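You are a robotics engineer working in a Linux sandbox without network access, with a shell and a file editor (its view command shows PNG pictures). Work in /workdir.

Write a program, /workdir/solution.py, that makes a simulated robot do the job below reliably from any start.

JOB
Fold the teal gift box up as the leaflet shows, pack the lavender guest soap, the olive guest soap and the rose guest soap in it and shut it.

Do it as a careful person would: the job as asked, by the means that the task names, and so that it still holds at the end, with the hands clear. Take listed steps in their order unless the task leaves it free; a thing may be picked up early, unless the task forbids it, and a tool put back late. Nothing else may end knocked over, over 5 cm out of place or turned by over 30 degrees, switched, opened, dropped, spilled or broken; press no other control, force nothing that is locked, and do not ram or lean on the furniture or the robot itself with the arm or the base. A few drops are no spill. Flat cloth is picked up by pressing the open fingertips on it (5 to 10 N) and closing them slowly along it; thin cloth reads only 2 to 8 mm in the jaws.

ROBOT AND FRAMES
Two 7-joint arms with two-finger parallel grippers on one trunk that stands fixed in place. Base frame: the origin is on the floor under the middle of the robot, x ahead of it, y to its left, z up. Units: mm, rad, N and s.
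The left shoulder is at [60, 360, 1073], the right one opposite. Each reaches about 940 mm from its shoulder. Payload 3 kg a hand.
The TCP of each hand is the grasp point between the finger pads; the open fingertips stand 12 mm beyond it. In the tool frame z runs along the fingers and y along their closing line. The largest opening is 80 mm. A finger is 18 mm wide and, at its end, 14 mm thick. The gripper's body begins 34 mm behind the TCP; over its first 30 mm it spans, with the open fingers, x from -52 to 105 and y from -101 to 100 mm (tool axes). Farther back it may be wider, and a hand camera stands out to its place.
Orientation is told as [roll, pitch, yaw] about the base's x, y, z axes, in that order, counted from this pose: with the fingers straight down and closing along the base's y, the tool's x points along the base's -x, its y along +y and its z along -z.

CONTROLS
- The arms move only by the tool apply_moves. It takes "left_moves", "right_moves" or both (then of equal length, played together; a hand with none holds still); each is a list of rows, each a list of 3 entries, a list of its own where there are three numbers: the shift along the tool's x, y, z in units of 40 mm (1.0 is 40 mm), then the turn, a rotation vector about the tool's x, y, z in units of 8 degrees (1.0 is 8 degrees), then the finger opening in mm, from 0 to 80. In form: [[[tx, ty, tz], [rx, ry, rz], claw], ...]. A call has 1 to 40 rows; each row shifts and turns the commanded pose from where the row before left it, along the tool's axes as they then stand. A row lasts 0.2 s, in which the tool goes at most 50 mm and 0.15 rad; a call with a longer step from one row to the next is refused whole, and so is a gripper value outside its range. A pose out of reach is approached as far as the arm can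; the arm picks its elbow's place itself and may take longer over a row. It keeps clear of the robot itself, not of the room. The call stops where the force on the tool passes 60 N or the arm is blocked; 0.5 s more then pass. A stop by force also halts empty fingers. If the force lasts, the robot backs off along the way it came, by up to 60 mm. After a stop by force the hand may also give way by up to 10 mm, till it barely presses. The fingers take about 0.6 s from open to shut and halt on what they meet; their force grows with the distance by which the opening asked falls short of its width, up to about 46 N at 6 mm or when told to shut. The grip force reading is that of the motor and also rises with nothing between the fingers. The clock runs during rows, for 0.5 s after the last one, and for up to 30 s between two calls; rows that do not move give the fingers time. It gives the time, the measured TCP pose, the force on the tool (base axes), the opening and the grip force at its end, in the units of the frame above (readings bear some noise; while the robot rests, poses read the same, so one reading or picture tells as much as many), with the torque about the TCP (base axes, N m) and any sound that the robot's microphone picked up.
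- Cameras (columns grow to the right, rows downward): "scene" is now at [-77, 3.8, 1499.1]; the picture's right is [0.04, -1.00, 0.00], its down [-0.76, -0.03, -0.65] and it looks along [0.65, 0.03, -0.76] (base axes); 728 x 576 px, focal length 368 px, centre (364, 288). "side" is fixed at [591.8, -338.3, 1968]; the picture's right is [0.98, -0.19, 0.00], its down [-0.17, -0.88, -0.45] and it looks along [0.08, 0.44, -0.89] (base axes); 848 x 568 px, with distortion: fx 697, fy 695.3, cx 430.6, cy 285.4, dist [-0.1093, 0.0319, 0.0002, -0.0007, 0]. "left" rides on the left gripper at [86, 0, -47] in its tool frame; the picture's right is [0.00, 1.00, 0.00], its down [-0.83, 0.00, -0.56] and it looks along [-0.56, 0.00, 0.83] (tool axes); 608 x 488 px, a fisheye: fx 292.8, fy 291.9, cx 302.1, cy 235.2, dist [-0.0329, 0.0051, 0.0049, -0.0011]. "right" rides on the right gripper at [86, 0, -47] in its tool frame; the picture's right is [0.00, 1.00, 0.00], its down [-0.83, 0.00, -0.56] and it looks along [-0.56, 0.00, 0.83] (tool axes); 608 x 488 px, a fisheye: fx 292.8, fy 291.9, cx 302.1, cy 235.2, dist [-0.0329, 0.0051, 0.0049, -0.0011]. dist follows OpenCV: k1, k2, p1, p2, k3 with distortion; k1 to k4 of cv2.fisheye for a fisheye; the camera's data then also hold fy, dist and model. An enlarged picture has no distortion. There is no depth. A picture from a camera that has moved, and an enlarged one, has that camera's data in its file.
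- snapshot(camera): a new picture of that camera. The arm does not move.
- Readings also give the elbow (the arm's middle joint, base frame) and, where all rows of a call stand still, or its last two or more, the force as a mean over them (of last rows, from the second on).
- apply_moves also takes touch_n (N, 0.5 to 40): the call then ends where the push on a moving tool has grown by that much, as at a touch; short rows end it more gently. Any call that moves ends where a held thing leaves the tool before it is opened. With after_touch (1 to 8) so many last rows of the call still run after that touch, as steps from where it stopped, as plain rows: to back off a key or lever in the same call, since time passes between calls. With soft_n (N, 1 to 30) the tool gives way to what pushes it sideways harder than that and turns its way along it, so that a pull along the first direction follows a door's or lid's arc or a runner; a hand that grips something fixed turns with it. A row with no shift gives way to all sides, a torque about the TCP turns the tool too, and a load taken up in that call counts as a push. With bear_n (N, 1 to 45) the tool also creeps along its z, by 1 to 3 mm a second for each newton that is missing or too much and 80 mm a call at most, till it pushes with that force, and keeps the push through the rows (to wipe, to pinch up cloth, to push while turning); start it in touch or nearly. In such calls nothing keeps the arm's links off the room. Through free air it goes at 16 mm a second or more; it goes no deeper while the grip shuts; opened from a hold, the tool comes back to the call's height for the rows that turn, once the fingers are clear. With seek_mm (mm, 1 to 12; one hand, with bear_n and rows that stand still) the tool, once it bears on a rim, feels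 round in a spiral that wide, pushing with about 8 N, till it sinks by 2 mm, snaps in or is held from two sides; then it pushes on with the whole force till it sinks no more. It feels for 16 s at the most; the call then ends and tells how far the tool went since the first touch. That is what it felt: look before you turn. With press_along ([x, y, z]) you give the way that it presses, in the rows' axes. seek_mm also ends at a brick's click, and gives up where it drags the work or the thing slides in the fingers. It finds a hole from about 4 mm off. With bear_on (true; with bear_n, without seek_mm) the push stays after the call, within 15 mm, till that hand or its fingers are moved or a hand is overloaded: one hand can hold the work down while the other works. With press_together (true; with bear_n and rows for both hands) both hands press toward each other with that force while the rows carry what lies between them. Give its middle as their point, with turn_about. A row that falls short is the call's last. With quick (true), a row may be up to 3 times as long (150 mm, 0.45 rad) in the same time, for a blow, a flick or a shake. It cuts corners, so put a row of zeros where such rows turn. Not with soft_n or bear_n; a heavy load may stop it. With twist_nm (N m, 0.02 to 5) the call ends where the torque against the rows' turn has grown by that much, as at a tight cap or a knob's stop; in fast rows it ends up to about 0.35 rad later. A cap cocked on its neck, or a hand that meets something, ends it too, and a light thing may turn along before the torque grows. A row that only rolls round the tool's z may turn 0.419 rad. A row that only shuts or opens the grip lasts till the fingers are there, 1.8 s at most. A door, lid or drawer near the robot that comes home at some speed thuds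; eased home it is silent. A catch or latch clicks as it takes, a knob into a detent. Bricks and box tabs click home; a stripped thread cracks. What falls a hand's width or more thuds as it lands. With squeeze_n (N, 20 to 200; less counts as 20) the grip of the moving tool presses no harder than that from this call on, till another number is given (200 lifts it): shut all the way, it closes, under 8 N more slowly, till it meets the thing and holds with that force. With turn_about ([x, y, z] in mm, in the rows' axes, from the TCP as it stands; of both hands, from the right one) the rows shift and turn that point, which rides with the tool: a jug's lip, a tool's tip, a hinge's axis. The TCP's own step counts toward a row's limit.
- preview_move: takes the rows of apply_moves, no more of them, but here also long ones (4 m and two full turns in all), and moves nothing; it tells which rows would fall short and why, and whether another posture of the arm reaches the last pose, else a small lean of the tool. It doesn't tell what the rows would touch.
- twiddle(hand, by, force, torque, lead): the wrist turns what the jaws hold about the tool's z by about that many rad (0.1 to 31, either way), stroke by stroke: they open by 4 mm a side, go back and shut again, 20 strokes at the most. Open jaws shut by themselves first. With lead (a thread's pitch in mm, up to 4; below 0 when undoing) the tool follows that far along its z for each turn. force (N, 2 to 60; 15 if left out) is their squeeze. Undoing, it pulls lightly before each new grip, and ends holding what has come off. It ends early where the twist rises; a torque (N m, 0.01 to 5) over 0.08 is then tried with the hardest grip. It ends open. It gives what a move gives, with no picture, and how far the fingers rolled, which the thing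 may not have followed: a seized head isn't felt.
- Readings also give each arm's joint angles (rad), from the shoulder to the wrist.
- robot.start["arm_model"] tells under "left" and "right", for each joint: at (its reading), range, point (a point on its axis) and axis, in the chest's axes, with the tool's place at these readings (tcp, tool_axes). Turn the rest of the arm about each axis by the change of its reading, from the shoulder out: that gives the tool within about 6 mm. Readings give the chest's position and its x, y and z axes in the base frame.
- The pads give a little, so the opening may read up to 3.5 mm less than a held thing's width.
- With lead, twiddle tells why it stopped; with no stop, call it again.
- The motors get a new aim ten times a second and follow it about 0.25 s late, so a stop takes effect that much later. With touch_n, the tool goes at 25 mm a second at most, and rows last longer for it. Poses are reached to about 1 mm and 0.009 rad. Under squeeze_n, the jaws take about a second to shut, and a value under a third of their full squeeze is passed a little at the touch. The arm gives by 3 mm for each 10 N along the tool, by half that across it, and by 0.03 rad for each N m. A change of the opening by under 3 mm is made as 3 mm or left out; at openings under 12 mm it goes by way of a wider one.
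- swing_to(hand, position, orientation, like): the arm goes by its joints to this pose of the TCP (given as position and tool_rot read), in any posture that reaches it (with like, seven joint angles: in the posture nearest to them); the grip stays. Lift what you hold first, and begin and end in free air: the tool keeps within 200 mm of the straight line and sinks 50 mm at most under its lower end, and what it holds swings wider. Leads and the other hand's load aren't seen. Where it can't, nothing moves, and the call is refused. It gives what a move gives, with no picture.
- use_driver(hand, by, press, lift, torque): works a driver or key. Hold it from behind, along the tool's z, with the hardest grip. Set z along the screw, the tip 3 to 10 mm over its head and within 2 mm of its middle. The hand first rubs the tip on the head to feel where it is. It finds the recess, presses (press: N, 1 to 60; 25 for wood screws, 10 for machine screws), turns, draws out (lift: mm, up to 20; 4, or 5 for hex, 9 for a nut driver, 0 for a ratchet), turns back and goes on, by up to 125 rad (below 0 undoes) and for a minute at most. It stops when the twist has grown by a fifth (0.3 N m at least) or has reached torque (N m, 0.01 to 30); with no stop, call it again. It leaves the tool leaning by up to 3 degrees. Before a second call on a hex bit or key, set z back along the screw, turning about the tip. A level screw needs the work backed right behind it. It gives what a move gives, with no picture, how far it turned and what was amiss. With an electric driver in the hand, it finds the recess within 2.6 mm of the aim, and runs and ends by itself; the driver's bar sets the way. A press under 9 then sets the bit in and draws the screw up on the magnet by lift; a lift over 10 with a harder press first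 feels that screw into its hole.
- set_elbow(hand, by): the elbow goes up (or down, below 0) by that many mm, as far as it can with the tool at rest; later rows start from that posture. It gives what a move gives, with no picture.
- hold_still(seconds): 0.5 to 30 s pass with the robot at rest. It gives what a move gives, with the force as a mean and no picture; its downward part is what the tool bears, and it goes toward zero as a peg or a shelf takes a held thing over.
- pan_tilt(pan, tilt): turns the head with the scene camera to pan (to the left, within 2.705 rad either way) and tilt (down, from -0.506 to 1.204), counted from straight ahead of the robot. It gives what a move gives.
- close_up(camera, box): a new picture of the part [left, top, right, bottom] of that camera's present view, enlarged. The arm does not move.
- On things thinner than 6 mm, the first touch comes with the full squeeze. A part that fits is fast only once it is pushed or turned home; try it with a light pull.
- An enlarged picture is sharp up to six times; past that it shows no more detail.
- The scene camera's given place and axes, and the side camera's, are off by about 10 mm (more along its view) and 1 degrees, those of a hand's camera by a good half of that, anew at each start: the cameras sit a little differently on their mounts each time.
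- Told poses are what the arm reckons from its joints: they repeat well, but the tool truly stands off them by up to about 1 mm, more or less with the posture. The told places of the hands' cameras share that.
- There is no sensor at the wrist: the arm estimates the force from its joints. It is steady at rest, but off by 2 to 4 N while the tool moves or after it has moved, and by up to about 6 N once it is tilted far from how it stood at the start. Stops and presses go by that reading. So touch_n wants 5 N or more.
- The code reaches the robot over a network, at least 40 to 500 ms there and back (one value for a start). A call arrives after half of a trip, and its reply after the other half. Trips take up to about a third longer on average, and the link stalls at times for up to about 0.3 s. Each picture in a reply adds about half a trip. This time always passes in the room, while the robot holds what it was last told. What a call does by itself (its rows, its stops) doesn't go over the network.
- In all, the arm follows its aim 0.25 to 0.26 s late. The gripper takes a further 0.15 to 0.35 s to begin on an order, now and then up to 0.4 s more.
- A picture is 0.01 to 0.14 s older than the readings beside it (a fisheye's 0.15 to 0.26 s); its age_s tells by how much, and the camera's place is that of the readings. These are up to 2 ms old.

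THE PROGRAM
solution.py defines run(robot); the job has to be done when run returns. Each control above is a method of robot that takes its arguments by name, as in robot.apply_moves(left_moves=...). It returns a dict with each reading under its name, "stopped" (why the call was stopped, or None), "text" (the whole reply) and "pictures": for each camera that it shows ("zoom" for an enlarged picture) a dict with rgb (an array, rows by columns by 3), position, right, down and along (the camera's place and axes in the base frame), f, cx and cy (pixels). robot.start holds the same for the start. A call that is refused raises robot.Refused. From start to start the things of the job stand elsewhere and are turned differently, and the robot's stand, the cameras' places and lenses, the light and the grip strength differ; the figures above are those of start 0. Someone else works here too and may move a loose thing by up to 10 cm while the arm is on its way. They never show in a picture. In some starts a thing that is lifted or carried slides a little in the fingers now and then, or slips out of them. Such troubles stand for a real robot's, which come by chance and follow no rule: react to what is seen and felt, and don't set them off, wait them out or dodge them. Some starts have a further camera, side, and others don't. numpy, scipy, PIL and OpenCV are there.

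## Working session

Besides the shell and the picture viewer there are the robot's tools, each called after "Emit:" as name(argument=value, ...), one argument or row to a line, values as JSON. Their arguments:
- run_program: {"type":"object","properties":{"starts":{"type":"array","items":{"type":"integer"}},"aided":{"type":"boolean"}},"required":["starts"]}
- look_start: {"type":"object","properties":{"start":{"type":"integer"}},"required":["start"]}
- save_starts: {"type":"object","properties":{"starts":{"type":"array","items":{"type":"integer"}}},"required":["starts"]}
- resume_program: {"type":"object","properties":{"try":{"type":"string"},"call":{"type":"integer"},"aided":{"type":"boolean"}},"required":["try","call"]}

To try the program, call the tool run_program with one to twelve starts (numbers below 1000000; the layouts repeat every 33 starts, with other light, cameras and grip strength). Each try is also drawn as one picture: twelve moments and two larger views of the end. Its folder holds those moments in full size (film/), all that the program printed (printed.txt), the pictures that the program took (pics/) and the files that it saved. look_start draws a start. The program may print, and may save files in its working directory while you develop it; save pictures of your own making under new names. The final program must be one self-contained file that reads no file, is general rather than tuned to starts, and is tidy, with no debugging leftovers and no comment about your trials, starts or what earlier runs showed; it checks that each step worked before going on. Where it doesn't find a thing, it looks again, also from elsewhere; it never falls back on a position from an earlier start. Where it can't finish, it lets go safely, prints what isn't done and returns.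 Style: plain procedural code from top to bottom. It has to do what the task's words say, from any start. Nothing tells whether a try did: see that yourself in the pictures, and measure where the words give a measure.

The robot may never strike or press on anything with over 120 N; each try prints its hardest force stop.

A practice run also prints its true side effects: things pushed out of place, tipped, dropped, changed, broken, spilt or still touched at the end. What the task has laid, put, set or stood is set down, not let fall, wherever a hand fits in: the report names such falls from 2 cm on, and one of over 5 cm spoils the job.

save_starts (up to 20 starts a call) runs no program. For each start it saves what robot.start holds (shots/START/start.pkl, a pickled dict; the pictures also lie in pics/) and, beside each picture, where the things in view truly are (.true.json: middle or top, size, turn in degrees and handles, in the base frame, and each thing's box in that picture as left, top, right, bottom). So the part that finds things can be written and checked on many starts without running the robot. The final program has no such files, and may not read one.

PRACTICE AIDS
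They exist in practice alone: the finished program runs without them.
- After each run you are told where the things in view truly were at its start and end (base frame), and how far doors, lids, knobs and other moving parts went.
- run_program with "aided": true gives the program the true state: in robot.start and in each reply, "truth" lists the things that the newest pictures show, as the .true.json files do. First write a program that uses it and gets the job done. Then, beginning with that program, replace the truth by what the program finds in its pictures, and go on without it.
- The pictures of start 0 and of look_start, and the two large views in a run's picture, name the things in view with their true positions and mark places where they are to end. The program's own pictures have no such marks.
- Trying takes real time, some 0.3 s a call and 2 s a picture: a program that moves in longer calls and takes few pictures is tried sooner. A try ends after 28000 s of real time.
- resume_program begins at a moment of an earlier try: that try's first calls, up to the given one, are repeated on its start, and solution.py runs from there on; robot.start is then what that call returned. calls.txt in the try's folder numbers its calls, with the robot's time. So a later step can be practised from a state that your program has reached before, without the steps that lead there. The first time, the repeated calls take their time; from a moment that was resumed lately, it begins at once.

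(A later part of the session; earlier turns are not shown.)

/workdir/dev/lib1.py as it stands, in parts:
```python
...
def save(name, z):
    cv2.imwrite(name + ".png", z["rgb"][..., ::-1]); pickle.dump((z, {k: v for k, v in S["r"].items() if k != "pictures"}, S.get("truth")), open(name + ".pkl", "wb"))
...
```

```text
truly, at the end (base frame, mm): teal gift box middle [639.0, -3.0, 745.0], turned -1.0 degrees; lavender guest soap middle [679.0, 4.0, 757.0], turned 88.0 degrees; teal gift box inside top [639.0, -1.0, 746.0], turned -1.0 degrees; olive guest soap middle [634.0, 6.0, 757.0], turned 89.0 degrees; rose guest soap middle [593.0, 7.0, 757.0], turned -91.0 degrees; hand towel middle [443.0, -577.0, 1176.0], its own corners [[324.0, -554.0, 1048.0], [556.0, -613.0, 1050.0], [559.0, -590.0, 1058.0], [330.0, -544.0, 1059.0]], 6% lying open; soap drying board middle [480.0, -239.0, 748.0], turned 67.0 degrees
truly, parts that move: teal gift box right front ear turns from 90 (shut) to 0 (open) degrees: -0 at the start, -0 to 130.7 on the way, 89.6 at the end; teal gift box inner wall turns from 90 (shut) to 0 (open) degrees: 0 at the start, 0 to 112.4 on the way, 88.5 at the end; teal gift box wall top turns from 90 (shut) to 0 (open) degrees: 0 at the start, 0 to 98.2 on the way, 90.6 at the end; teal gift box front wall turns from 90 (shut) to 0 (open) degrees: -0 at the start, -0 to 90.5 on the way, 89.4 at the end; teal gift box right side turns from 90 (shut) to 0 (open) degrees: 0 at the start, 0 to 133.6 on the way, 89.8 at the end; teal gift box left lid wing turns from 90 (shut) to 0 (open) degrees: 0 at the start, -0.1 to 161.2 on the way, 93 at the end; teal gift box left back ear turns from 90 (shut) to 0 (open) degrees: 0 at the start, 0 to 150.4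 on the way, 89.5 at the end; teal gift box right back ear turns from 90 (shut) to 0 (open) degrees: 0 at the start, 0 to 149.9 on the way, 89.5 at the end
pack_soap: the fingers did not get the olive soap
The box is folded, packed and shut.

start 1007: the program ran to its end; ended at 1302 s after 622 calls; force stops 1, the hardest at 60 N; side effects: none; picture: runs/110_start1007/film.png
truly, at the start (base frame, mm): teal gift box middle [552.0, 159.0, 736.0], turned 18.0 degrees; lavender guest soap middle [504.0, -148.0, 755.0], turned -73.0 degrees; teal gift box inside top [552.0, 161.0, 737.0], turned 18.0 degrees; olive guest soap middle [574.0, -131.0, 755.0], turned -76.0 degrees; rose guest soap middle [644.0, -114.0, 755.0], turned -79.0 degrees; hand towel middle [588.0, -412.0, 1167.0], its own corners [[468.0, -430.0, 1039.0], [706.0, -408.0, 1041.0], [701.0, -385.0, 1049.0], [470.0, -419.0, 1050.0]], 6% lying open; teal gift box back wall middle [526.0, 241.0, 736.0], turned to -0.0 degrees (shut 90.0, open 0.0); teal gift box left back ear middle [412.0, 204.0, 736.0], turned to 0.0 degrees (shut 90.0, open 0.0); teal gift box left side middle [437.0, 123.0, 736.0], turned to 0.0 degrees (shut 90.0, open 0.0); teal gift box lid middle [502.0, 318.0, 736.0], turned to -0.0 degrees (shut 90.0, open 0.0); teal gift box front wall middle [578.0, 78.0, 736.0], turned to -0.0 degrees (shut 90.0, open 0.0); teal gift box left lid wing middle [397.0, 287.0, 736.0], turned to 0.0 degrees (shut 90.0, open 0.0); teal gift box right back ear middle [641.0, 277.0, 736.0], turned to 0.0 degrees (shut 90.0, open 0.0); teal gift box right side middle [667.0, 196.0, 736.0], turned to 0.0 degrees (shut 90.0, open 0.0); teal gift box left front ear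 middle [464.0, 40.0, 736.0], turned to -0.0 degrees (shut 90.0, open 0.0); teal gift box wall top middle [586.0, 51.0, 736.0], turned to -0.0 degrees (shut 90.0, open 0.0)
truly, at the end (base frame, mm): teal gift box middle [511.0, 134.0, 736.0], turned 11.0 degrees; lavender guest soap middle [549.0, 149.0, 748.0], turned -80.0 degrees; teal gift box inside top [510.0, 136.0, 737.0], turned 11.0 degrees; olive guest soap middle [511.0, 141.0, 748.0], turned -80.0 degrees; rose guest soap middle [471.0, 134.0, 748.0], turned -80.0 degrees; hand towel middle [588.0, -412.0, 1167.0], its own corners [[469.0, -430.0, 1038.0], [705.0, -410.0, 1040.0], [701.0, -384.0, 1050.0], [470.0, -416.0, 1050.0]], 6% lying open; teal gift box left back ear middle [432.0, 179.0, 760.0], turned to 89.4 degrees (shut 90.0, open 0.0); teal gift box back wall middle [499.0, 196.0, 760.0], turned to 87.3 degrees (shut 90.0, open 0.0)
truly, parts that move: teal gift box back wall turns from 90 (shut) to 0 (open) degrees: -0 at the start, -0.5 to 90.5 on the way, 87.3 at the end; teal gift box left back ear turns from 90 (shut) to 0 (open) degrees: 0 at the start, 0 to 149.8 on the way, 89.4 at the end; teal gift box left side turns from 90 (shut) to 0 (open) degrees: 0 at the start, 0 to 134.1 on the way, 89.7 at the end; teal gift box lid turns from 90 (shut) to 0 (open) degrees: -0 at the start, -0.5 to 92.3 on the way, 92.3 at the end; teal gift box front wall turns from 90 (shut) to 0 (open) degrees: -0 at the start, -0 to 95.9 on the way, 89.4 at the end; teal gift box left lid wing turns from 90 (shut) to 0 (open) degrees: 0 at the start, -0.1 to 161.8 on the way, 93.2 at the end; teal gift box right back ear turns from 90 (shut) to 0 (open) degrees: 0 at the start, 0 to 150.6 on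 the way, 89.4 at the end; teal gift box right side turns from 90 (shut) to 0 (open) degrees: 0 at the start, 0 to 132.3 on the way, 89.7 at the end
bring_tray: the box was not carried all the way
The box is folded, packed and shut.

start 1008: the program ran to its end; ended at 1249 s after 565 calls; force stops 0; side effects: none; picture: runs/110_start1008/film.png
truly, at the start (base frame, mm): teal gift box middle [519.0, 292.0, 750.0], turned -7.0 degrees; lavender guest soap middle [468.0, -38.0, 769.0], turned -84.0 degrees; teal gift box inside top [520.0, 294.0, 751.0], turned -7.0 degrees; olive guest soap middle [540.0, -35.0, 769.0], turned -87.0 degrees; rose guest soap middle [612.0, -31.0, 769.0], turned -90.0 degrees; soap drying board middle [540.0, -35.0, 753.0], turned -87.0 degrees; teal gift box left side middle [400.0, 307.0, 750.0], turned to 0.0 degrees (shut 90.0, open 0.0); teal gift box left back ear middle [410.0, 392.0, 750.0], turned to 0.0 degrees (shut 90.0, open 0.0); teal gift box back wall middle [530.0, 378.0, 750.0], turned to -0.0 degrees (shut 90.0, open 0.0); teal gift box left front ear middle [389.0, 220.0, 750.0], turned to -0.0 degrees (shut 90.0, open 0.0); teal gift box left lid wing middle [431.0, 474.0, 750.0], turned to 0.0 degrees (shut 90.0, open 0.0); hand towel middle [693.0, -367.0, 1181.0], its own corners [[577.0, -400.0, 1053.0], [810.0, -348.0, 1055.0], [802.0, -326.0, 1063.0], [577.0, -389.0, 1064.0]], 6% lying open; teal gift box front wall middle [509.0, 207.0, 750.0], turned to -0.0 degrees (shut 90.0, open 0.0); teal gift box lid middle [540.0, 458.0, 750.0], turned to -0.0 degrees (shut 90.0, open 0.0); teal gift box wall top middle [506.0, 180.0, 750.0], turned to -0.0 degrees (shut 90.0, open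 0.0); teal gift box inner wall middle [502.0, 153.0, 750.0], turned to -0.0 degrees (shut 90.0, open 0.0)
truly, at the end (base frame, mm): teal gift box middle [483.0, 205.0, 750.0], turned 15.0 degrees; lavender guest soap middle [521.0, 223.0, 762.0], turned -76.0 degrees; teal gift box inside top [483.0, 206.0, 751.0], turned 15.0 degrees; olive guest soap middle [478.0, 212.0, 762.0], turned -76.0 degrees; rose guest soap middle [439.0, 202.0, 762.0], turned -76.0 degrees; hand towel middle [693.0, -367.0, 1181.0], its own corners [[577.0, -400.0, 1053.0], [810.0, -348.0, 1055.0], [802.0, -326.0, 1063.0], [577.0, -389.0, 1064.0]], 6% lying open; teal gift box left back ear middle [401.0, 243.0, 774.0], turned to 89.5 degrees (shut 90.0, open 0.0); teal gift box back wall middle [467.0, 265.0, 774.0], turned to 87.6 degrees (shut 90.0, open 0.0); teal gift box right back ear middle [535.0, 279.0, 774.0], turned to 89.5 degrees (shut 90.0, open 0.0); teal gift box lid middle [481.0, 211.0, 794.0], turned to 95.7 degrees (shut 90.0, open 0.0); teal gift box left lid wing middle [394.0, 186.0, 777.0], turned to 92.5 degrees (shut 90.0, open 0.0); teal gift box left side middle [390.0, 180.0, 774.0], turned to 89.8 degrees (shut 90.0, open 0.0); teal gift box right lid wing middle [569.0, 233.0, 777.0], turned to 94.3 degrees (shut 90.0, open 0.0); teal gift box right side middle [576.0, 229.0, 774.0], turned to 89.8 degrees (shut 90.0, open 0.0); small yellow t-shirt middle [599.0, 719.0, 778.0], its own corners (two of the hem, then the upper outer ends) [[551.0, 690.0, 750.0], [547.0, 754.0, 750.0], [557.0, 807.0, 749.0], [646.0, 713.0, 749.0]], the middle of its top edge [575.0, 766.0, 781.0], 21% lying open; teal gift box wall top middle [498.0, 148.0, 798.0], turned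 to 91.7 degrees (shut 90.0, open 0.0)
truly, parts that move: teal gift box left side turns from 90 (shut) to 0 (open) degrees: 0 at the start, 0 to 133.3 on the way, 89.8 at the end; teal gift box left back ear turns from 90 (shut) to 0 (open) degrees: 0 at the start, 0 to 149.7 on the way, 89.5 at the end; teal gift box back wall turns from 90 (shut) to 0 (open) degrees: -0 at the start, -0.5 to 90.5 on the way, 87.6 at the end; teal gift box left front ear turns from 90 (shut) to 0 (open) degrees: -0 at the start, -0 to 130.8 on the way, 89.6 at the end; teal gift box left lid wing turns from 90 (shut) to 0 (open) degrees: 0 at the start, 0 to 158.7 on the way, 92.5 at the end; teal gift box front wall turns from 90 (shut) to 0 (open) degrees: -0 at the start, -0 to 90.6 on the way, 89.4 at the end; teal gift box lid turns from 90 (shut) to 0 (open) degrees: -0 at the start, -0.4 to 95.7 on the way, 95.7 at the end; teal gift box wall top turns from 90 (shut) to 0 (open) degrees: -0 at the start, -0 to 98.5 on the way, 91.7 at the end
pack_soap: the fingers did not get the olive soap
The box is folded, packed and shut.

start 1009: the program ran to its end; ended at 1133 s after 521 calls; force stops 0; side effects: none; picture: runs/110_start1009/film.png
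truly, at the start (base frame, mm): teal gift box middle [578.0, 254.0, 747.0], turned 20.0 degrees; lavender guest soap middle [659.0, -68.0, 766.0], turned -35.0 degrees; teal gift box inside top [578.0, 256.0, 748.0], turned 20.0 degrees; olive guest soap middle [703.0, -11.0, 766.0], turned -38.0 degrees; rose guest soap middle [747.0, 46.0, 766.0], turned -41.0 degrees; teal gift box left back ear middle [436.0, 294.0, 747.0], turned to 0.0 degrees (shut 90.0, open 0.0); teal gift box left lid wing middle [418.0, 377.0, 747.0], turned to 0.0 degrees (shut 90.0, open 0.0); soap drying board middle [703.0, -11.0, 750.0], turned -38.0 degrees; hand towel middle [744.0, -344.0, 1178.0], its own corners [[627.0, -376.0, 1050.0], [861.0, -327.0, 1052.0], [854.0, -305.0, 1060.0], [628.0, -364.0, 1061.0]], 6% lying open; teal gift box left side middle [465.0, 214.0, 747.0], turned to 0.0 degrees (shut 90.0, open 0.0); teal gift box back wall middle [550.0, 335.0, 747.0], turned to -0.0 degrees (shut 90.0, open 0.0); teal gift box lid middle [523.0, 411.0, 747.0], turned to -0.0 degrees (shut 90.0, open 0.0); teal gift box left front ear middle [494.0, 131.0, 747.0], turned to -0.0 degrees (shut 90.0, open 0.0); teal gift box lid flap middle [497.0, 482.0, 747.0], turned to 0.0 degrees (shut 90.0, open 0.0); teal gift box inner wall middle [625.0, 122.0, 747.0], turned to -0.0 degrees (shut 90.0, open 0.0); teal gift box wall top middle [616.0, 148.0, 747.0], turned to -0.0 degrees (shut 90.0, open 0.0)
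truly, at the end (base frame, mm): teal gift box middle [551.0, 150.0, 747.0], turned 10.0 degrees; lavender guest soap middle [591.0, 164.0, 759.0], turned -81.0 degrees; teal gift box inside top [551.0, 152.0, 748.0], turned 10.0 degrees; olive guest soap middle [629.0, 54.0, 756.0], turned -45.0 degrees; rose guest soap middle [749.0, 46.0, 766.0], turned -41.0 degrees; teal gift box wall top middle [561.0, 93.0, 795.0], turned to 92.1 degrees (shut 90.0, open 0.0); teal gift box right front ear middle [627.0, 104.0, 771.0], turned to 89.6 degrees (shut 90.0, open 0.0); teal gift box front wall middle [561.0, 89.0, 771.0], turned to 89.4 degrees (shut 90.0, open 0.0); teal gift box inner wall middle [560.0, 96.0, 771.0], turned to 87.0 degrees (shut 90.0, open 0.0); soap drying board middle [705.0, -11.0, 750.0], turned -38.0 degrees; teal gift box left front ear middle [494.0, 81.0, 771.0], turned to 89.6 degrees (shut 90.0, open 0.0); teal gift box right side middle [646.0, 166.0, 771.0], turned to 89.4 degrees (shut 90.0, open 0.0); teal gift box right back ear middle [610.0, 221.0, 771.0], turned to 87.5 degrees (shut 90.0, open 0.0); teal gift box left side middle [456.0, 134.0, 771.0], turned to 89.4 degrees (shut 90.0, open 0.0); teal gift box back wall middle [538.0, 229.0, 762.0], turned to 39.6 degrees (shut 90.0, open 0.0); teal gift box left back ear middle [472.0, 198.0, 771.0], turned to 85.5 degrees (shut 90.0, open 0.0)
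truly, parts that move: teal gift box left back ear turns from 90 (shut) to 0 (open) degrees: 0 at the start, -1 to 147.7 on the way, 85.5 at the end; teal gift box left lid wing turns from 90 (shut) to 0 (open) degrees: 0 at the start, 0 to 159.2 on the way, 93.3 at the end; teal gift box left side turns from 90 (shut) to 0 (open) degrees: 0 at the start, 0 to 134.7 on the way, 89.4 at the end; teal gift box back wall turns from 90 (shut) to 0 (open) degrees: -0 at the start, -0.5 to 90.2 on the way, 39.6 at the end; teal gift box lid turns from 90 (shut) to 0 (open) degrees: -0 at the start, -0.6 to 0.7 on the way, -0.3 at the end; teal gift box left front ear turns from 90 (shut) to 0 (open) degrees: -0 at the start, -1 to 129.2 on the way, 89.6 at the end; teal gift box lid flap turns from 90 (shut) to 0 (open) degrees: 0 at the start, 0 to 114.7 on the way, 61.8 at the end; teal gift box inner wall turns from 90 (shut) to 0 (open) degrees: -0 at the start, -0.8 to 108.2 on the way, 87 at the end
pack_soap: the fingers did not get the olive soap
pack_soap: the right hand did not get where it was sent (stopped in row 6 (right hand): the held thing left the tool; the commanded pose is now the measured one)
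pack_soap: the fingers did not get down beside the olive soap
pack_soap: the fingers did not get down beside the olive soap
Not done: packing the olive soap, packing the rose soap, checking that all soaps are in, shutting the lid

start 1010: the program ran to its end; ended at 1197 s after 577 calls; force stops 0; side effects: none; picture: runs/110_start1010/film.png
truly, at the start (base frame, mm): teal gift box middle [657.0, 231.0, 742.0], turned -84.0 degrees; lavender guest soap middle [650.0, -64.0, 761.0], turned -83.0 degrees; teal gift box inside top [659.0, 231.0, 744.0], turned -84.0 degrees; olive guest soap middle [721.0, -59.0, 761.0], turned -86.0 degrees; rose guest soap middle [793.0, -54.0, 761.0], turned -89.0 degrees; teal gift box left side middle [644.0, 351.0, 742.0], turned to 0.0 degrees (shut 90.0, open 0.0); teal gift box left front ear middle [557.0, 341.0, 742.0], turned to -0.0 degrees (shut 90.0, open 0.0); teal gift box front wall middle [572.0, 221.0, 742.0], turned to -0.0 degrees (shut 90.0, open 0.0); teal gift box left back ear middle [728.0, 360.0, 742.0], turned to 0.0 degrees (shut 90.0, open 0.0); teal gift box wall top middle [545.0, 218.0, 742.0], turned to -0.0 degrees (shut 90.0, open 0.0); teal gift box inner wall middle [518.0, 215.0, 742.0], turned to -0.0 degrees (shut 90.0, open 0.0); teal gift box back wall middle [742.0, 241.0, 742.0], turned to -0.0 degrees (shut 90.0, open 0.0); hand towel middle [742.0, -385.0, 1174.0], its own corners [[623.0, -405.0, 1045.0], [860.0, -379.0, 1047.0], [855.0, -356.0, 1056.0], [625.0, -394.0, 1057.0]], 6% lying open; teal gift box left lid wing middle [813.0, 359.0, 742.0], turned to 0.0 degrees (shut 90.0, open 0.0); teal gift box lid middle [822.0, 250.0, 742.0], turned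 to -0.0 degrees (shut 90.0, open 0.0); teal gift box right side middle [670.0, 111.0, 742.0], turned to 0.0 degrees (shut 90.0, open 0.0)
truly, at the end (base frame, mm): teal gift box middle [581.0, 143.0, 742.0], turned 5.0 degrees; lavender guest soap middle [622.0, 153.0, 754.0], turned -86.0 degrees; teal gift box inside top [581.0, 145.0, 744.0], turned 5.0 degrees; olive guest soap middle [581.0, 150.0, 754.0], turned -86.0 degrees; rose guest soap middle [540.0, 147.0, 754.0], turned 94.0 degrees; hand towel middle [742.0, -385.0, 1174.0], its own corners [[623.0, -405.0, 1045.0], [860.0, -379.0, 1047.0], [855.0, -356.0, 1056.0], [625.0, -394.0, 1057.0]], 6% lying open; teal gift box left back ear middle [507.0, 196.0, 766.0], turned to 89.4 degrees (shut 90.0, open 0.0)
truly, parts that move: teal gift box left side turns from 90 (shut) to 0 (open) degrees: 0 at the start, 0 to 135.1 on the way, 89.8 at the end; teal gift box left front ear turns from 90 (shut) to 0 (open) degrees: -0 at the start, -1.7 to 128.5 on the way, 89.6 at the end; teal gift box front wall turns from 90 (shut) to 0 (open) degrees: -0 at the start, -0 to 90.5 on the way, 89.4 at the end; teal gift box left back ear turns from 90 (shut) to 0 (open) degrees: 0 at the start, -1.6 to 147.4 on the way, 89.4 at the end; teal gift box wall top turns from 90 (shut) to 0 (open) degrees: -0 at the start, -0.9 to 97.9 on the way, 91.8 at the end; teal gift box inner wall turns from 90 (shut) to 0 (open) degrees: -0 at the start, -1.5 to 108.8 on the way, 87.4 at the end; teal gift box back wall turns from 90 (shut) to 0 (open) degrees: -0 at the start, -0.5 to 90.5 on the way, 87.6 at the end; teal gift box left lid wing turns from 90 (shut) to 0 (open) degrees: 0 at the start, 0 to 161.1 on the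 way, 93.3 at the end
The box is folded, packed and shut.
```

View /workdir/runs/110_start1009/film.png

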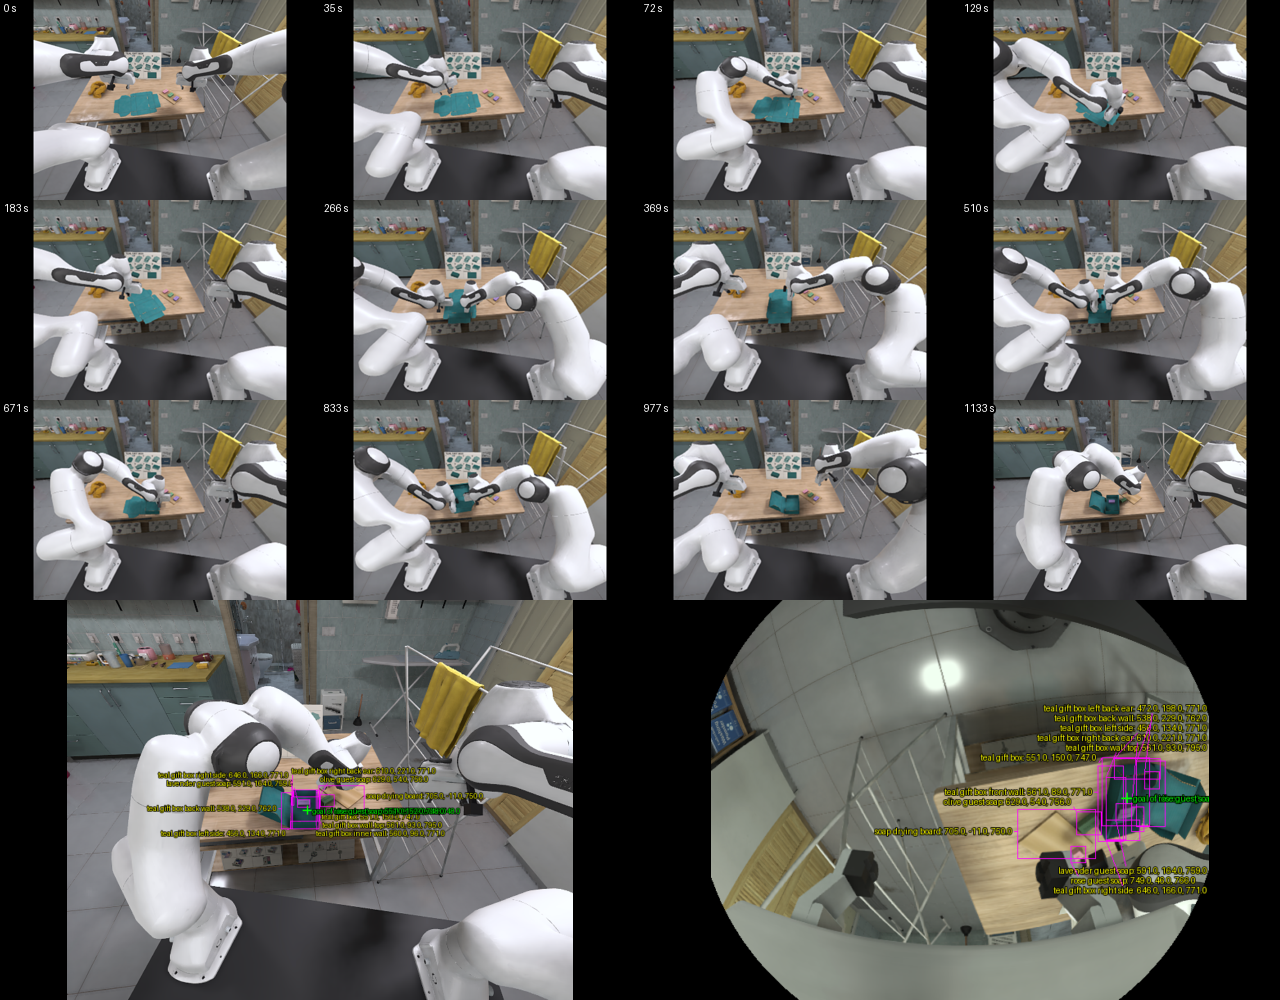

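```bash
cd /workdir && cat src/p7_soaps.py; ls runs/110_start1009/pics | grep png | tail -22; tail -75 runs/110_start1009/calls.txt | cut -c1-100 | tr '\n' ';'
```

```text
# ---------------------------------------------------------------- the soaps

# Tints are the logarithms of red and of blue over green.
SOAPS = {"lavender": (0.15, 0.31), "olive": (-0.28, -0.25), "rose": (0.31, 0.13)}
LOOKALIKES = {"lavender": ["rose"], "olive": [], "rose": ["lavender"]}
SURROUNDINGS = [(0.17, -0.25), (0.18, -0.5), (0, 0), (-0.67, 0), (-0.35, 0)]  # wood, grey things and the box
OVEREXPOSED = 248
SOAP_SIZES = [(60, 36, 21), (60, 21, 36)]
BOARD_THICKNESS = 10
BETWEEN_EARS = 30  # farther from the box's middle, opening fingers would wedge against a back ear


def in_box(point):
    return (abs(carried(np.linalg.inv(ground_frame()), point)[:2]) < (90, 52)).all()


def tint_of(rgb):
    return np.log((rgb[..., ::2] + 4) / (rgb[..., 1:2] + 4))


def colour_cast(view):
    """The tint in which a view shows grey. The whole room, as the scene camera shows it, is taken to be grey.

    The table tells how another camera differs from that one. Half of what it tells is put down to its gloss.
    """
    bare = MAP_CORNER + CELL * np.argwhere((S.inside > 30) & (S.room > 60))[::5, ::-1]
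    bare = np.insert(bare.astype(float), 2, S.box["z"], -1)
    table = np.vstack([sample(each.rgb, project(each, bare)[None], 0) for each in (view, S.scene)])
    clear = ((table.min(-1) > 30) & (table.max(-1) < OVEREXPOSED) & (tealness(table) < 0)).all(0)
    differs = np.median(np.subtract(*tint_of(table[:, clear])), 0) if clear.any() else 0
    return np.median(tint_of(S.scene.rgb), (0, 1)) + differs / 2


def own_colour(view, tint, name, usual):
    """A soap's tint in this very view if it lies where it was last seen, else the usual one."""
    if name in S.soaps:
        top = tint[silhouette(view, block_faces(S.soaps[name])[:1]) > 0]
        if len(top) and length(np.median(top, 0) - usual) < 0.2:
            return np.median(top, 0)
    return usual


def likeness(tint, colour, other_soaps):
    """Above zero where a tint is nearer to this colour than to those of the surroundings and these soaps."""
    others = SURROUNDINGS + [SOAPS[name] for name in other_soaps]
    return (np.min([length(tint - rival) for rival in others], 0) - length(tint - colour)).astype(np.float32)


def soaps_near(point, radius):
    return {name for name, soap in S.soaps.items() if length((middle_of(soap) - point)[:2]) < radius}


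def soap_patches(view, name, shade):
    """The patches in a shade that may be this soap: the middle, the part in that shade, all of it and its field."""
    tint = tint_of(view.rgb) - colour_cast(view)
    glaring = (view.rgb[..., 0] > OVEREXPOSED) & (view.rgb[..., 2] > view.rgb[..., 1] - 6)
    tint[glaring, 0] = SOAPS["rose"][0]  # these places are redder than the camera can show
    like = likeness(tint, own_colour(view, tint, name, SOAPS[shade]), SOAPS.keys() - {shade}) > 0
    count, labels, stats, centres = cv2.connectedComponentsWithStats(broad_parts(like & (view.rgb.max(-1) > 40), 5))
    for label in sorted({*range(1, count)} - {*labels[[0, -1]].flat, *labels[:, [0, -1]].flat}):
        middle = seen_at(view, centres[label], S.box["z"] + 20)
        pixel = scale(view, middle)
        if pixel > 1.5 or not 700 < stats[label, cv2.CC_STAT_AREA] * pixel ** 2 < 6000:
            continue
        if mapped(S.inside, middle[:2]) < -20 or soaps_near(middle, 27) & {*LOOKALIKES[name]}:
            continue
        # A soap's shaded sides can have another soap's colour, so only its neighbours' colours bound it.
        core = labels == label
        field = likeness(tint, np.median(tint[core], 0), soaps_near(middle, 65) - {name, shade})
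        parts = cv2.connectedComponents(broad_parts((field > 0) | core, 5))[1]
        whole = parts == parts[core].max()
        if glaring[whole].mean() < 0.9:
            yield centres[label], core, whole, field


def fit_soap(view, centre, core, whole, field):
    """The soap that is most like a patch, after a score that is above zero where it is like enough."""
    best = (0, None)
    packed = in_box(seen_at(view, centre, S.box["z"] + 20))
    ground = S.box["z"] + (CARD if packed else BOARD_THICKNESS)
    blue = np.median(tint_of(view.rgb[core])[:, 1])
    for size, yaw in product(SOAP_SIZES, range(0, 180, 45)):
        soap = dict(zip("xyz", seen_at(view, centre, ground + size[2] / 2)), yaw=yaw, size=size, blue=blue)
        height = [] if view.camera == "scene" else [(soap, "z", 3)]
        score = fit(view, field, partial(block_faces, soap), place_unknowns(soap) + height, 16)
        score += overlap(view, block_faces(soap), whole) - 0.05 * SOAP_SIZES.index(size)
        top = silhouette(view, block_faces(soap)[:1]) > 0
        if core[top].sum() > top.sum() / 2:
            best = best_of([best, (score - (1.0 if packed else 1.25), soap)])
    return best


def spot_soap(view, name):
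    """The soap as a view shows it, or None. In glaring light it can have its lookalike's shade, but not its place."""
    for shade in [name] + LOOKALIKES[name]:
        _, soap = best_of([(0, None)] + [fit_soap(view, *patch) for patch in soap_patches(view, name, shade)])
        if soap:
            return soap
    return None


def soap_views(name):
    """Close views of the table, from where the soap was last seen outward, and then views from the hands."""
    park(*HANDS)
    tiles = np.mgrid[450:1000:250, -750:800:250].reshape(2, -1).T
    tiles = tiles[mapped(S.inside, tiles) > -100]
    last = middle_of(S.soaps[name])[:2] if name in S.soaps else box_place()[:2]
    for tile in [last] + sorted(tiles, key=lambda tile: length(tile - last)):
        yield close_up(np.array([[*tile, S.box["z"]]]), 210)
    for beside_box in ((0, 0, 0), (150, -60, 0), (0, -150, 0)):
        yield view_from_above("right", carried(ground_frame(), beside_box), turn=90, height=200)
    yield from (view for view in views_of_the_table() if view.camera != "scene")


def find_soap(name):
    for view in soap_views(name):
        soap = spot_soap(view, name)
        if soap:
            S.soaps[name] = soap
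            return middle_of(soap)
    raise Stuck(f"the {name} soap is not to be seen")


def map_soaps():
    """Adds the soaps to the map of the table, in which they may not stand out. The bluer lookalike is lavender."""
    taken = np.zeros(S.room.shape, np.uint8)
    for name in SOAPS:
        find_soap(name)
        outline = (block_faces(S.soaps[name])[0][:, :2] - MAP_CORNER) / CELL
        cv2.fillConvexPoly(taken, np.round(outline).astype(np.int32), 1)
    S.room = np.minimum(S.room, distance_from(taken > 0) + 2 * CELL)
    if S.soaps["rose"]["blue"] > S.soaps["lavender"]["blue"]:
        S.soaps.update(rose=S.soaps["lavender"], lavender=S.soaps["rose"])
    park(*HANDS)


def arm_stretch(hand, pose):
    """The distance from the shoulder to the wrist."""
    out = carried(pose, (0, 0, -207)) - [*SHOULDER[hand], S.read["chest position"][2]]
    return np.hypot(out @ pose[:3, 2], length(out @ pose[:3, :2]) - 88)


def crowding(pose, opening, points):
    """How far these points reach into the hand or into a margin round it."""
    x, y, z = carried(np.linalg.inv(pose), points).T
    behind_tips = TIP[2] - z
    thickness = np.interp(behind_tips, [0, 34], [FINGER_THICKNESS, 25.5])
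    fingers = [FINGER_HALF_WIDTH - abs(x), opening / 2 + thickness - abs(y), behind_tips]
    palm = [35 - abs(x), 102 - abs(y), behind_tips - 46]
    camera = [81 - abs(x - 29), 45 - abs(y), behind_tips - 46]
    return max(0, 4 + np.min([fingers, palm, camera], 1).max())


def choose_grasp(name, hands):
    """The grasp on a soap that keeps clearest of other things and is as upright as the arm's reach allows."""
    soap, grasps = S.soaps[name], []
    faces = box_faces() + [block_faces(S.soaps[other_name])[0] for other_name in S.soaps if other_name != name]
    edges = np.vstack([np.linspace(face, np.roll(face, 1, 0), 20).reshape(-1, 3) for face in faces])
    edges = edges[np.argsort(length(edges - middle_of(soap)))[:1500]]
    places = {depth: free_place(name, depth / 2) for depth in soap["size"][:2]}
    for turn, lean, sideways, gap in product((-90, 90, 0, 180), range(-8, 41, 4), range(-12, 13, 4), (20, 9)):
        width, depth = soap["size"][:2] if turn % 180 else soap["size"][1::-1]
        height = max(8 - soap["size"][2] / 2, soap["size"][2] / 2 - 16) + abs(lean) / 12
        aside = places[depth] - np.clip(places[depth], -BETWEEN_EARS, BETWEEN_EARS)
        aside = np.clip(aside, 6 - depth / 2, depth / 2 - 6)
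        pose, opening = spot((aside, 0, height), attitude(0, (-lean, sideways)), width + gap,
                             within=frame(middle_of(soap), (soap["yaw"] + turn) * UP))
        cost = abs(lean) + 2 * abs(sideways) + 12 * crowding(pose, opening, edges) - 2.5 * width - gap
        for hand in hands:
            stretch, twist = arm_stretch(hand, pose), abs(wrist_turn(hand, pose))
            strain = 5 * max(0, stretch - 698) + 5 * max(0, twist - 150) + twist / 60 + stretch / 50
            grasps.append(SimpleNamespace(cost=cost + strain, hand=hand, pose=pose, opening=opening, lean=lean,
                                          size=(depth, width, soap["size"][2])))
    return min(grasps, key=lambda grasp: grasp.cost)


def short_of(grasp, distance, opening=None):
    return grasp.pose @ frame((0, 0, -distance)), grasp.opening if opening is None else opening


def holds(grasp):
    width = S.read[grasp.hand + "_gripper_width"]
    return width > 17 and abs(width - grasp.size[1]) < 17


def take_soap(name):
    """Looks at the soap from close by and takes it."""
    for _ in range(4):
        grasp = choose_grasp(name, HANDS)
        park(other(grasp.hand))
        travel(grasp.hand, short_of(grasp, 90, 80), elbow_out=False)
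        soap = spot_soap(snapshot(grasp.hand), name)
        if soap is None:
            break
        earlier, S.soaps[name] = grasp, soap
        grasp = choose_grasp(name, [grasp.hand])
        if length(grasp.pose[:3, 3] - earlier.pose[:3, 3]) > 25:
            continue
        travel(grasp.hand, short_of(grasp, 70), 70)
        go(grasp.hand, short_of(grasp, 45))
        if not move(grasp.hand, short_of(grasp, 0), step=5, touch_n=8):
            move(grasp.hand, shifted(grasp.hand, 2 * UP))
            if length(tool(grasp.hand)[:3, 3] - grasp.pose[:3, 3]) > 8:
                raise Stuck(f"the fingers did not get down beside the {name} soap")
        grip(grasp.hand, 0)
        if not holds(grasp):
            raise Stuck(f"the fingers did not get the {name} soap")
        grasp.middle = carried(np.linalg.inv(tool(grasp.hand)), middle_of(soap)) * [1, 0, 1]
        return grasp
    raise Stuck(f"the {name} soap is not where it was seen")


def free_place(name, half_width):
    """The x in the box at which a soap keeps clear of the other soaps, and of the sides where the wings go."""
    places = np.arange(half_width - 80, 81 - half_width)
    gaps = [np.full(len(places), 6)]
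    for other_name, soap in S.soaps.items():
        if other_name != name and in_box(middle_of(soap)):
            x = carried(np.linalg.inv(ground_frame()), block_faces(soap)[0])[:, 0]
            gaps.append(np.maximum(x.min() - places, places - x.max()) - half_width)
    return places[np.argmax(np.min(gaps, 0) - np.maximum(abs(places) - 42, 0) / 5 + places / 100)]


def lay_soap(name, grasp):
    """Carries the held soap low over the front wall and sets it down in the box."""
    def over(heading, height):
        return spot((x, 7, height), attitude(heading), 0, grasp.middle)

    # A soap that was taken at a slant comes down on one edge and settles away from the camera.
    hand, lean, (half_width, _, half_height) = grasp.hand, grasp.lean, np.array(grasp.size) / 2
    x = free_place(name, half_width) - half_width * (1 - cos(lean)) * np.sign(lean) - half_height * sin(lean)
    hang = half_height * cos(lean) + half_width * abs(sin(lean))
    low = RIM + hang + 10
    go(hand, (tool(hand) @ frame((0, 0, -30)), 0), step=10)
    behind_box = where(hand)[1] > 30
    travel(hand, over(heading_of(tool(hand)[:3, 0]) - S.box["yaw"], low), None if behind_box else low)
    travel(hand, over(180, low), RIM)
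    if not holds(grasp):
        raise Stuck(f"the {name} soap slipped out of the fingers")
    move(hand, over(180, CARD + hang - 1), step=4, touch_n=10)
    if not holds(grasp) or where(hand, grasp.middle)[2] > hang + 30:
        raise Stuck(f"the {name} soap was not set down in the box")
    if box_has_moved():
        raise Stuck("the box is no longer where it was seen")
    S.soaps[name].update(zip("xyz", carried(tool(hand), grasp.middle)), yaw=S.box["yaw"] + 90)
    width = S.read[hand + "_gripper_width"]
    grip(hand, min(80, width + 6))
    move(hand, shifted(hand, 20 * UP), step=5)
    if grip(hand, width - 14) > width - 8:
        raise Stuck("the box came up with the fingers")
    rise(hand, 85)


def pack_soap(name):
    """Lays a soap in the box. One that has fallen in is taken up once more to be set in its place."""
    for other_name in sorted(SOAPS.keys() - {name}):
        find_soap(other_name)
    if in_box(find_soap(name)):
        if name in S.settled:
            return
        S.settled.add(name)
    grasp = take_soap(name)
    try:
        lay_soap(name, grasp)
    except Stuck:
        grip(grasp.hand, S.opening[grasp.hand])
        if holds(grasp):
            travel(grasp.hand, short_of(grasp, 90, 0))
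            move(grasp.hand, short_of(grasp, 0, 0), step=5, touch_n=8)
        raise
    S.settled.add(name)
    look()
    if not in_box(find_soap(name)):
        raise Stuck(f"the {name} soap is not in the box")


def check_soaps():
    for name in SOAPS:
        pack_soap(name)
496_zoom.png
504_zoom.png
505_zoom.png
506_zoom.png
507_zoom.png
508_zoom.png
512_right.png
524_zoom.png
525_zoom.png
526_zoom.png
527_zoom.png
531_right.png
545_zoom.png
546_zoom.png
547_zoom.png
548_zoom.png
553_left.png
564_zoom.png
565_zoom.png
566_zoom.png
567_zoom.png
571_left.png
447 1010.4 s swing_to;448 1012.6 s apply_moves;449 1012.8 s close_up;450 1014.4 s close_up;451 1015.1 s close_up;452 1015.7 s close_up;453 1016.4 s close_up;454 1018.8 s apply_moves;455 1021.3 s swing_to;456 1023.0 s apply_moves;457 1023.3 s snapshot;458 1025.0 s apply_moves;459 1026.1 s apply_moves;460 1028.9 s apply_moves;461 1030.5 s apply_moves;462 1032.2 s apply_moves;463 1033.8 s apply_moves;464 1035.2 s apply_moves;465 1037.4 s apply_moves;466 1040.0 s swing_to;467 1042.1 s apply_moves;468 1042.5 s close_up;469 1044.1 s close_up;470 1044.8 s close_up;471 1045.5 s close_up;472 1047.8 s apply_moves;473 1050.1 s swing_to;474 1051.9 s apply_moves;475 1052.2 s snapshot;476 1053.9 s apply_moves;477 1055.0 s apply_moves;478 1057.7 s apply_moves;479 1059.6 s apply_moves;480 1061.2 s apply_moves;481 1062.4 s apply_moves;482 1064.3 s apply_moves;483 1065.3 s apply_moves;484 1067.1 s apply_moves;485 1069.0 s apply_moves;486 1071.2 s apply_moves;487 1073.8 s swing_to;488 1075.9 s apply_moves;489 1076.3 s close_up;490 1077.9 s close_up;491 1078.6 s close_up;492 1079.2 s close_up;493 1081.5 s apply_moves;494 1086.3 s swing_to;495 1088.1 s apply_moves;496 1088.4 s snapshot;497 1090.1 s apply_moves;498 1091.2 s apply_moves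;499 1094.1 s apply_moves;500 1095.0 s apply_moves;501 1096.8 s apply_moves;502 1098.2 s apply_moves;503 1099.6 s apply_moves;504 1101.5 s apply_moves;505 1106.7 s swing_to;506 1109.1 s apply_moves;507 1109.3 s close_up;508 1111.1 s close_up;509 1111.7 s close_up;510 1112.4 s close_up;511 1114.6 s apply_moves;512 1119.5 s swing_to;513 1121.3 s apply_moves;514 1121.5 s snapshot;515 1123.6 s apply_moves;516 1124.8 s apply_moves;517 1127.4 s apply_moves;518 1128.5 s apply_moves;519 1130.2 s apply_moves;520 1131.6 s apply_moves;521 1133.0 s apply_moves;
```

```bash
cd /workdir && python - <<'F'
from PIL import Image
d='runs/110_start1009/pics/'
fs=['508_zoom','512_right','527_zoom','531_right','548_zoom','553_left','567_zoom','571_left']
o=Image.new('RGB',(4*480,2*400))
for k,f in enumerate(fs):
    i=Image.open(d+f+'.png').convert('RGB'); i.thumbnail((480,400)); o.paste(i,((k//2)*480,(k%2)*400))
o.save('/tmp/a.png')
F
```

```text
(no output)
```

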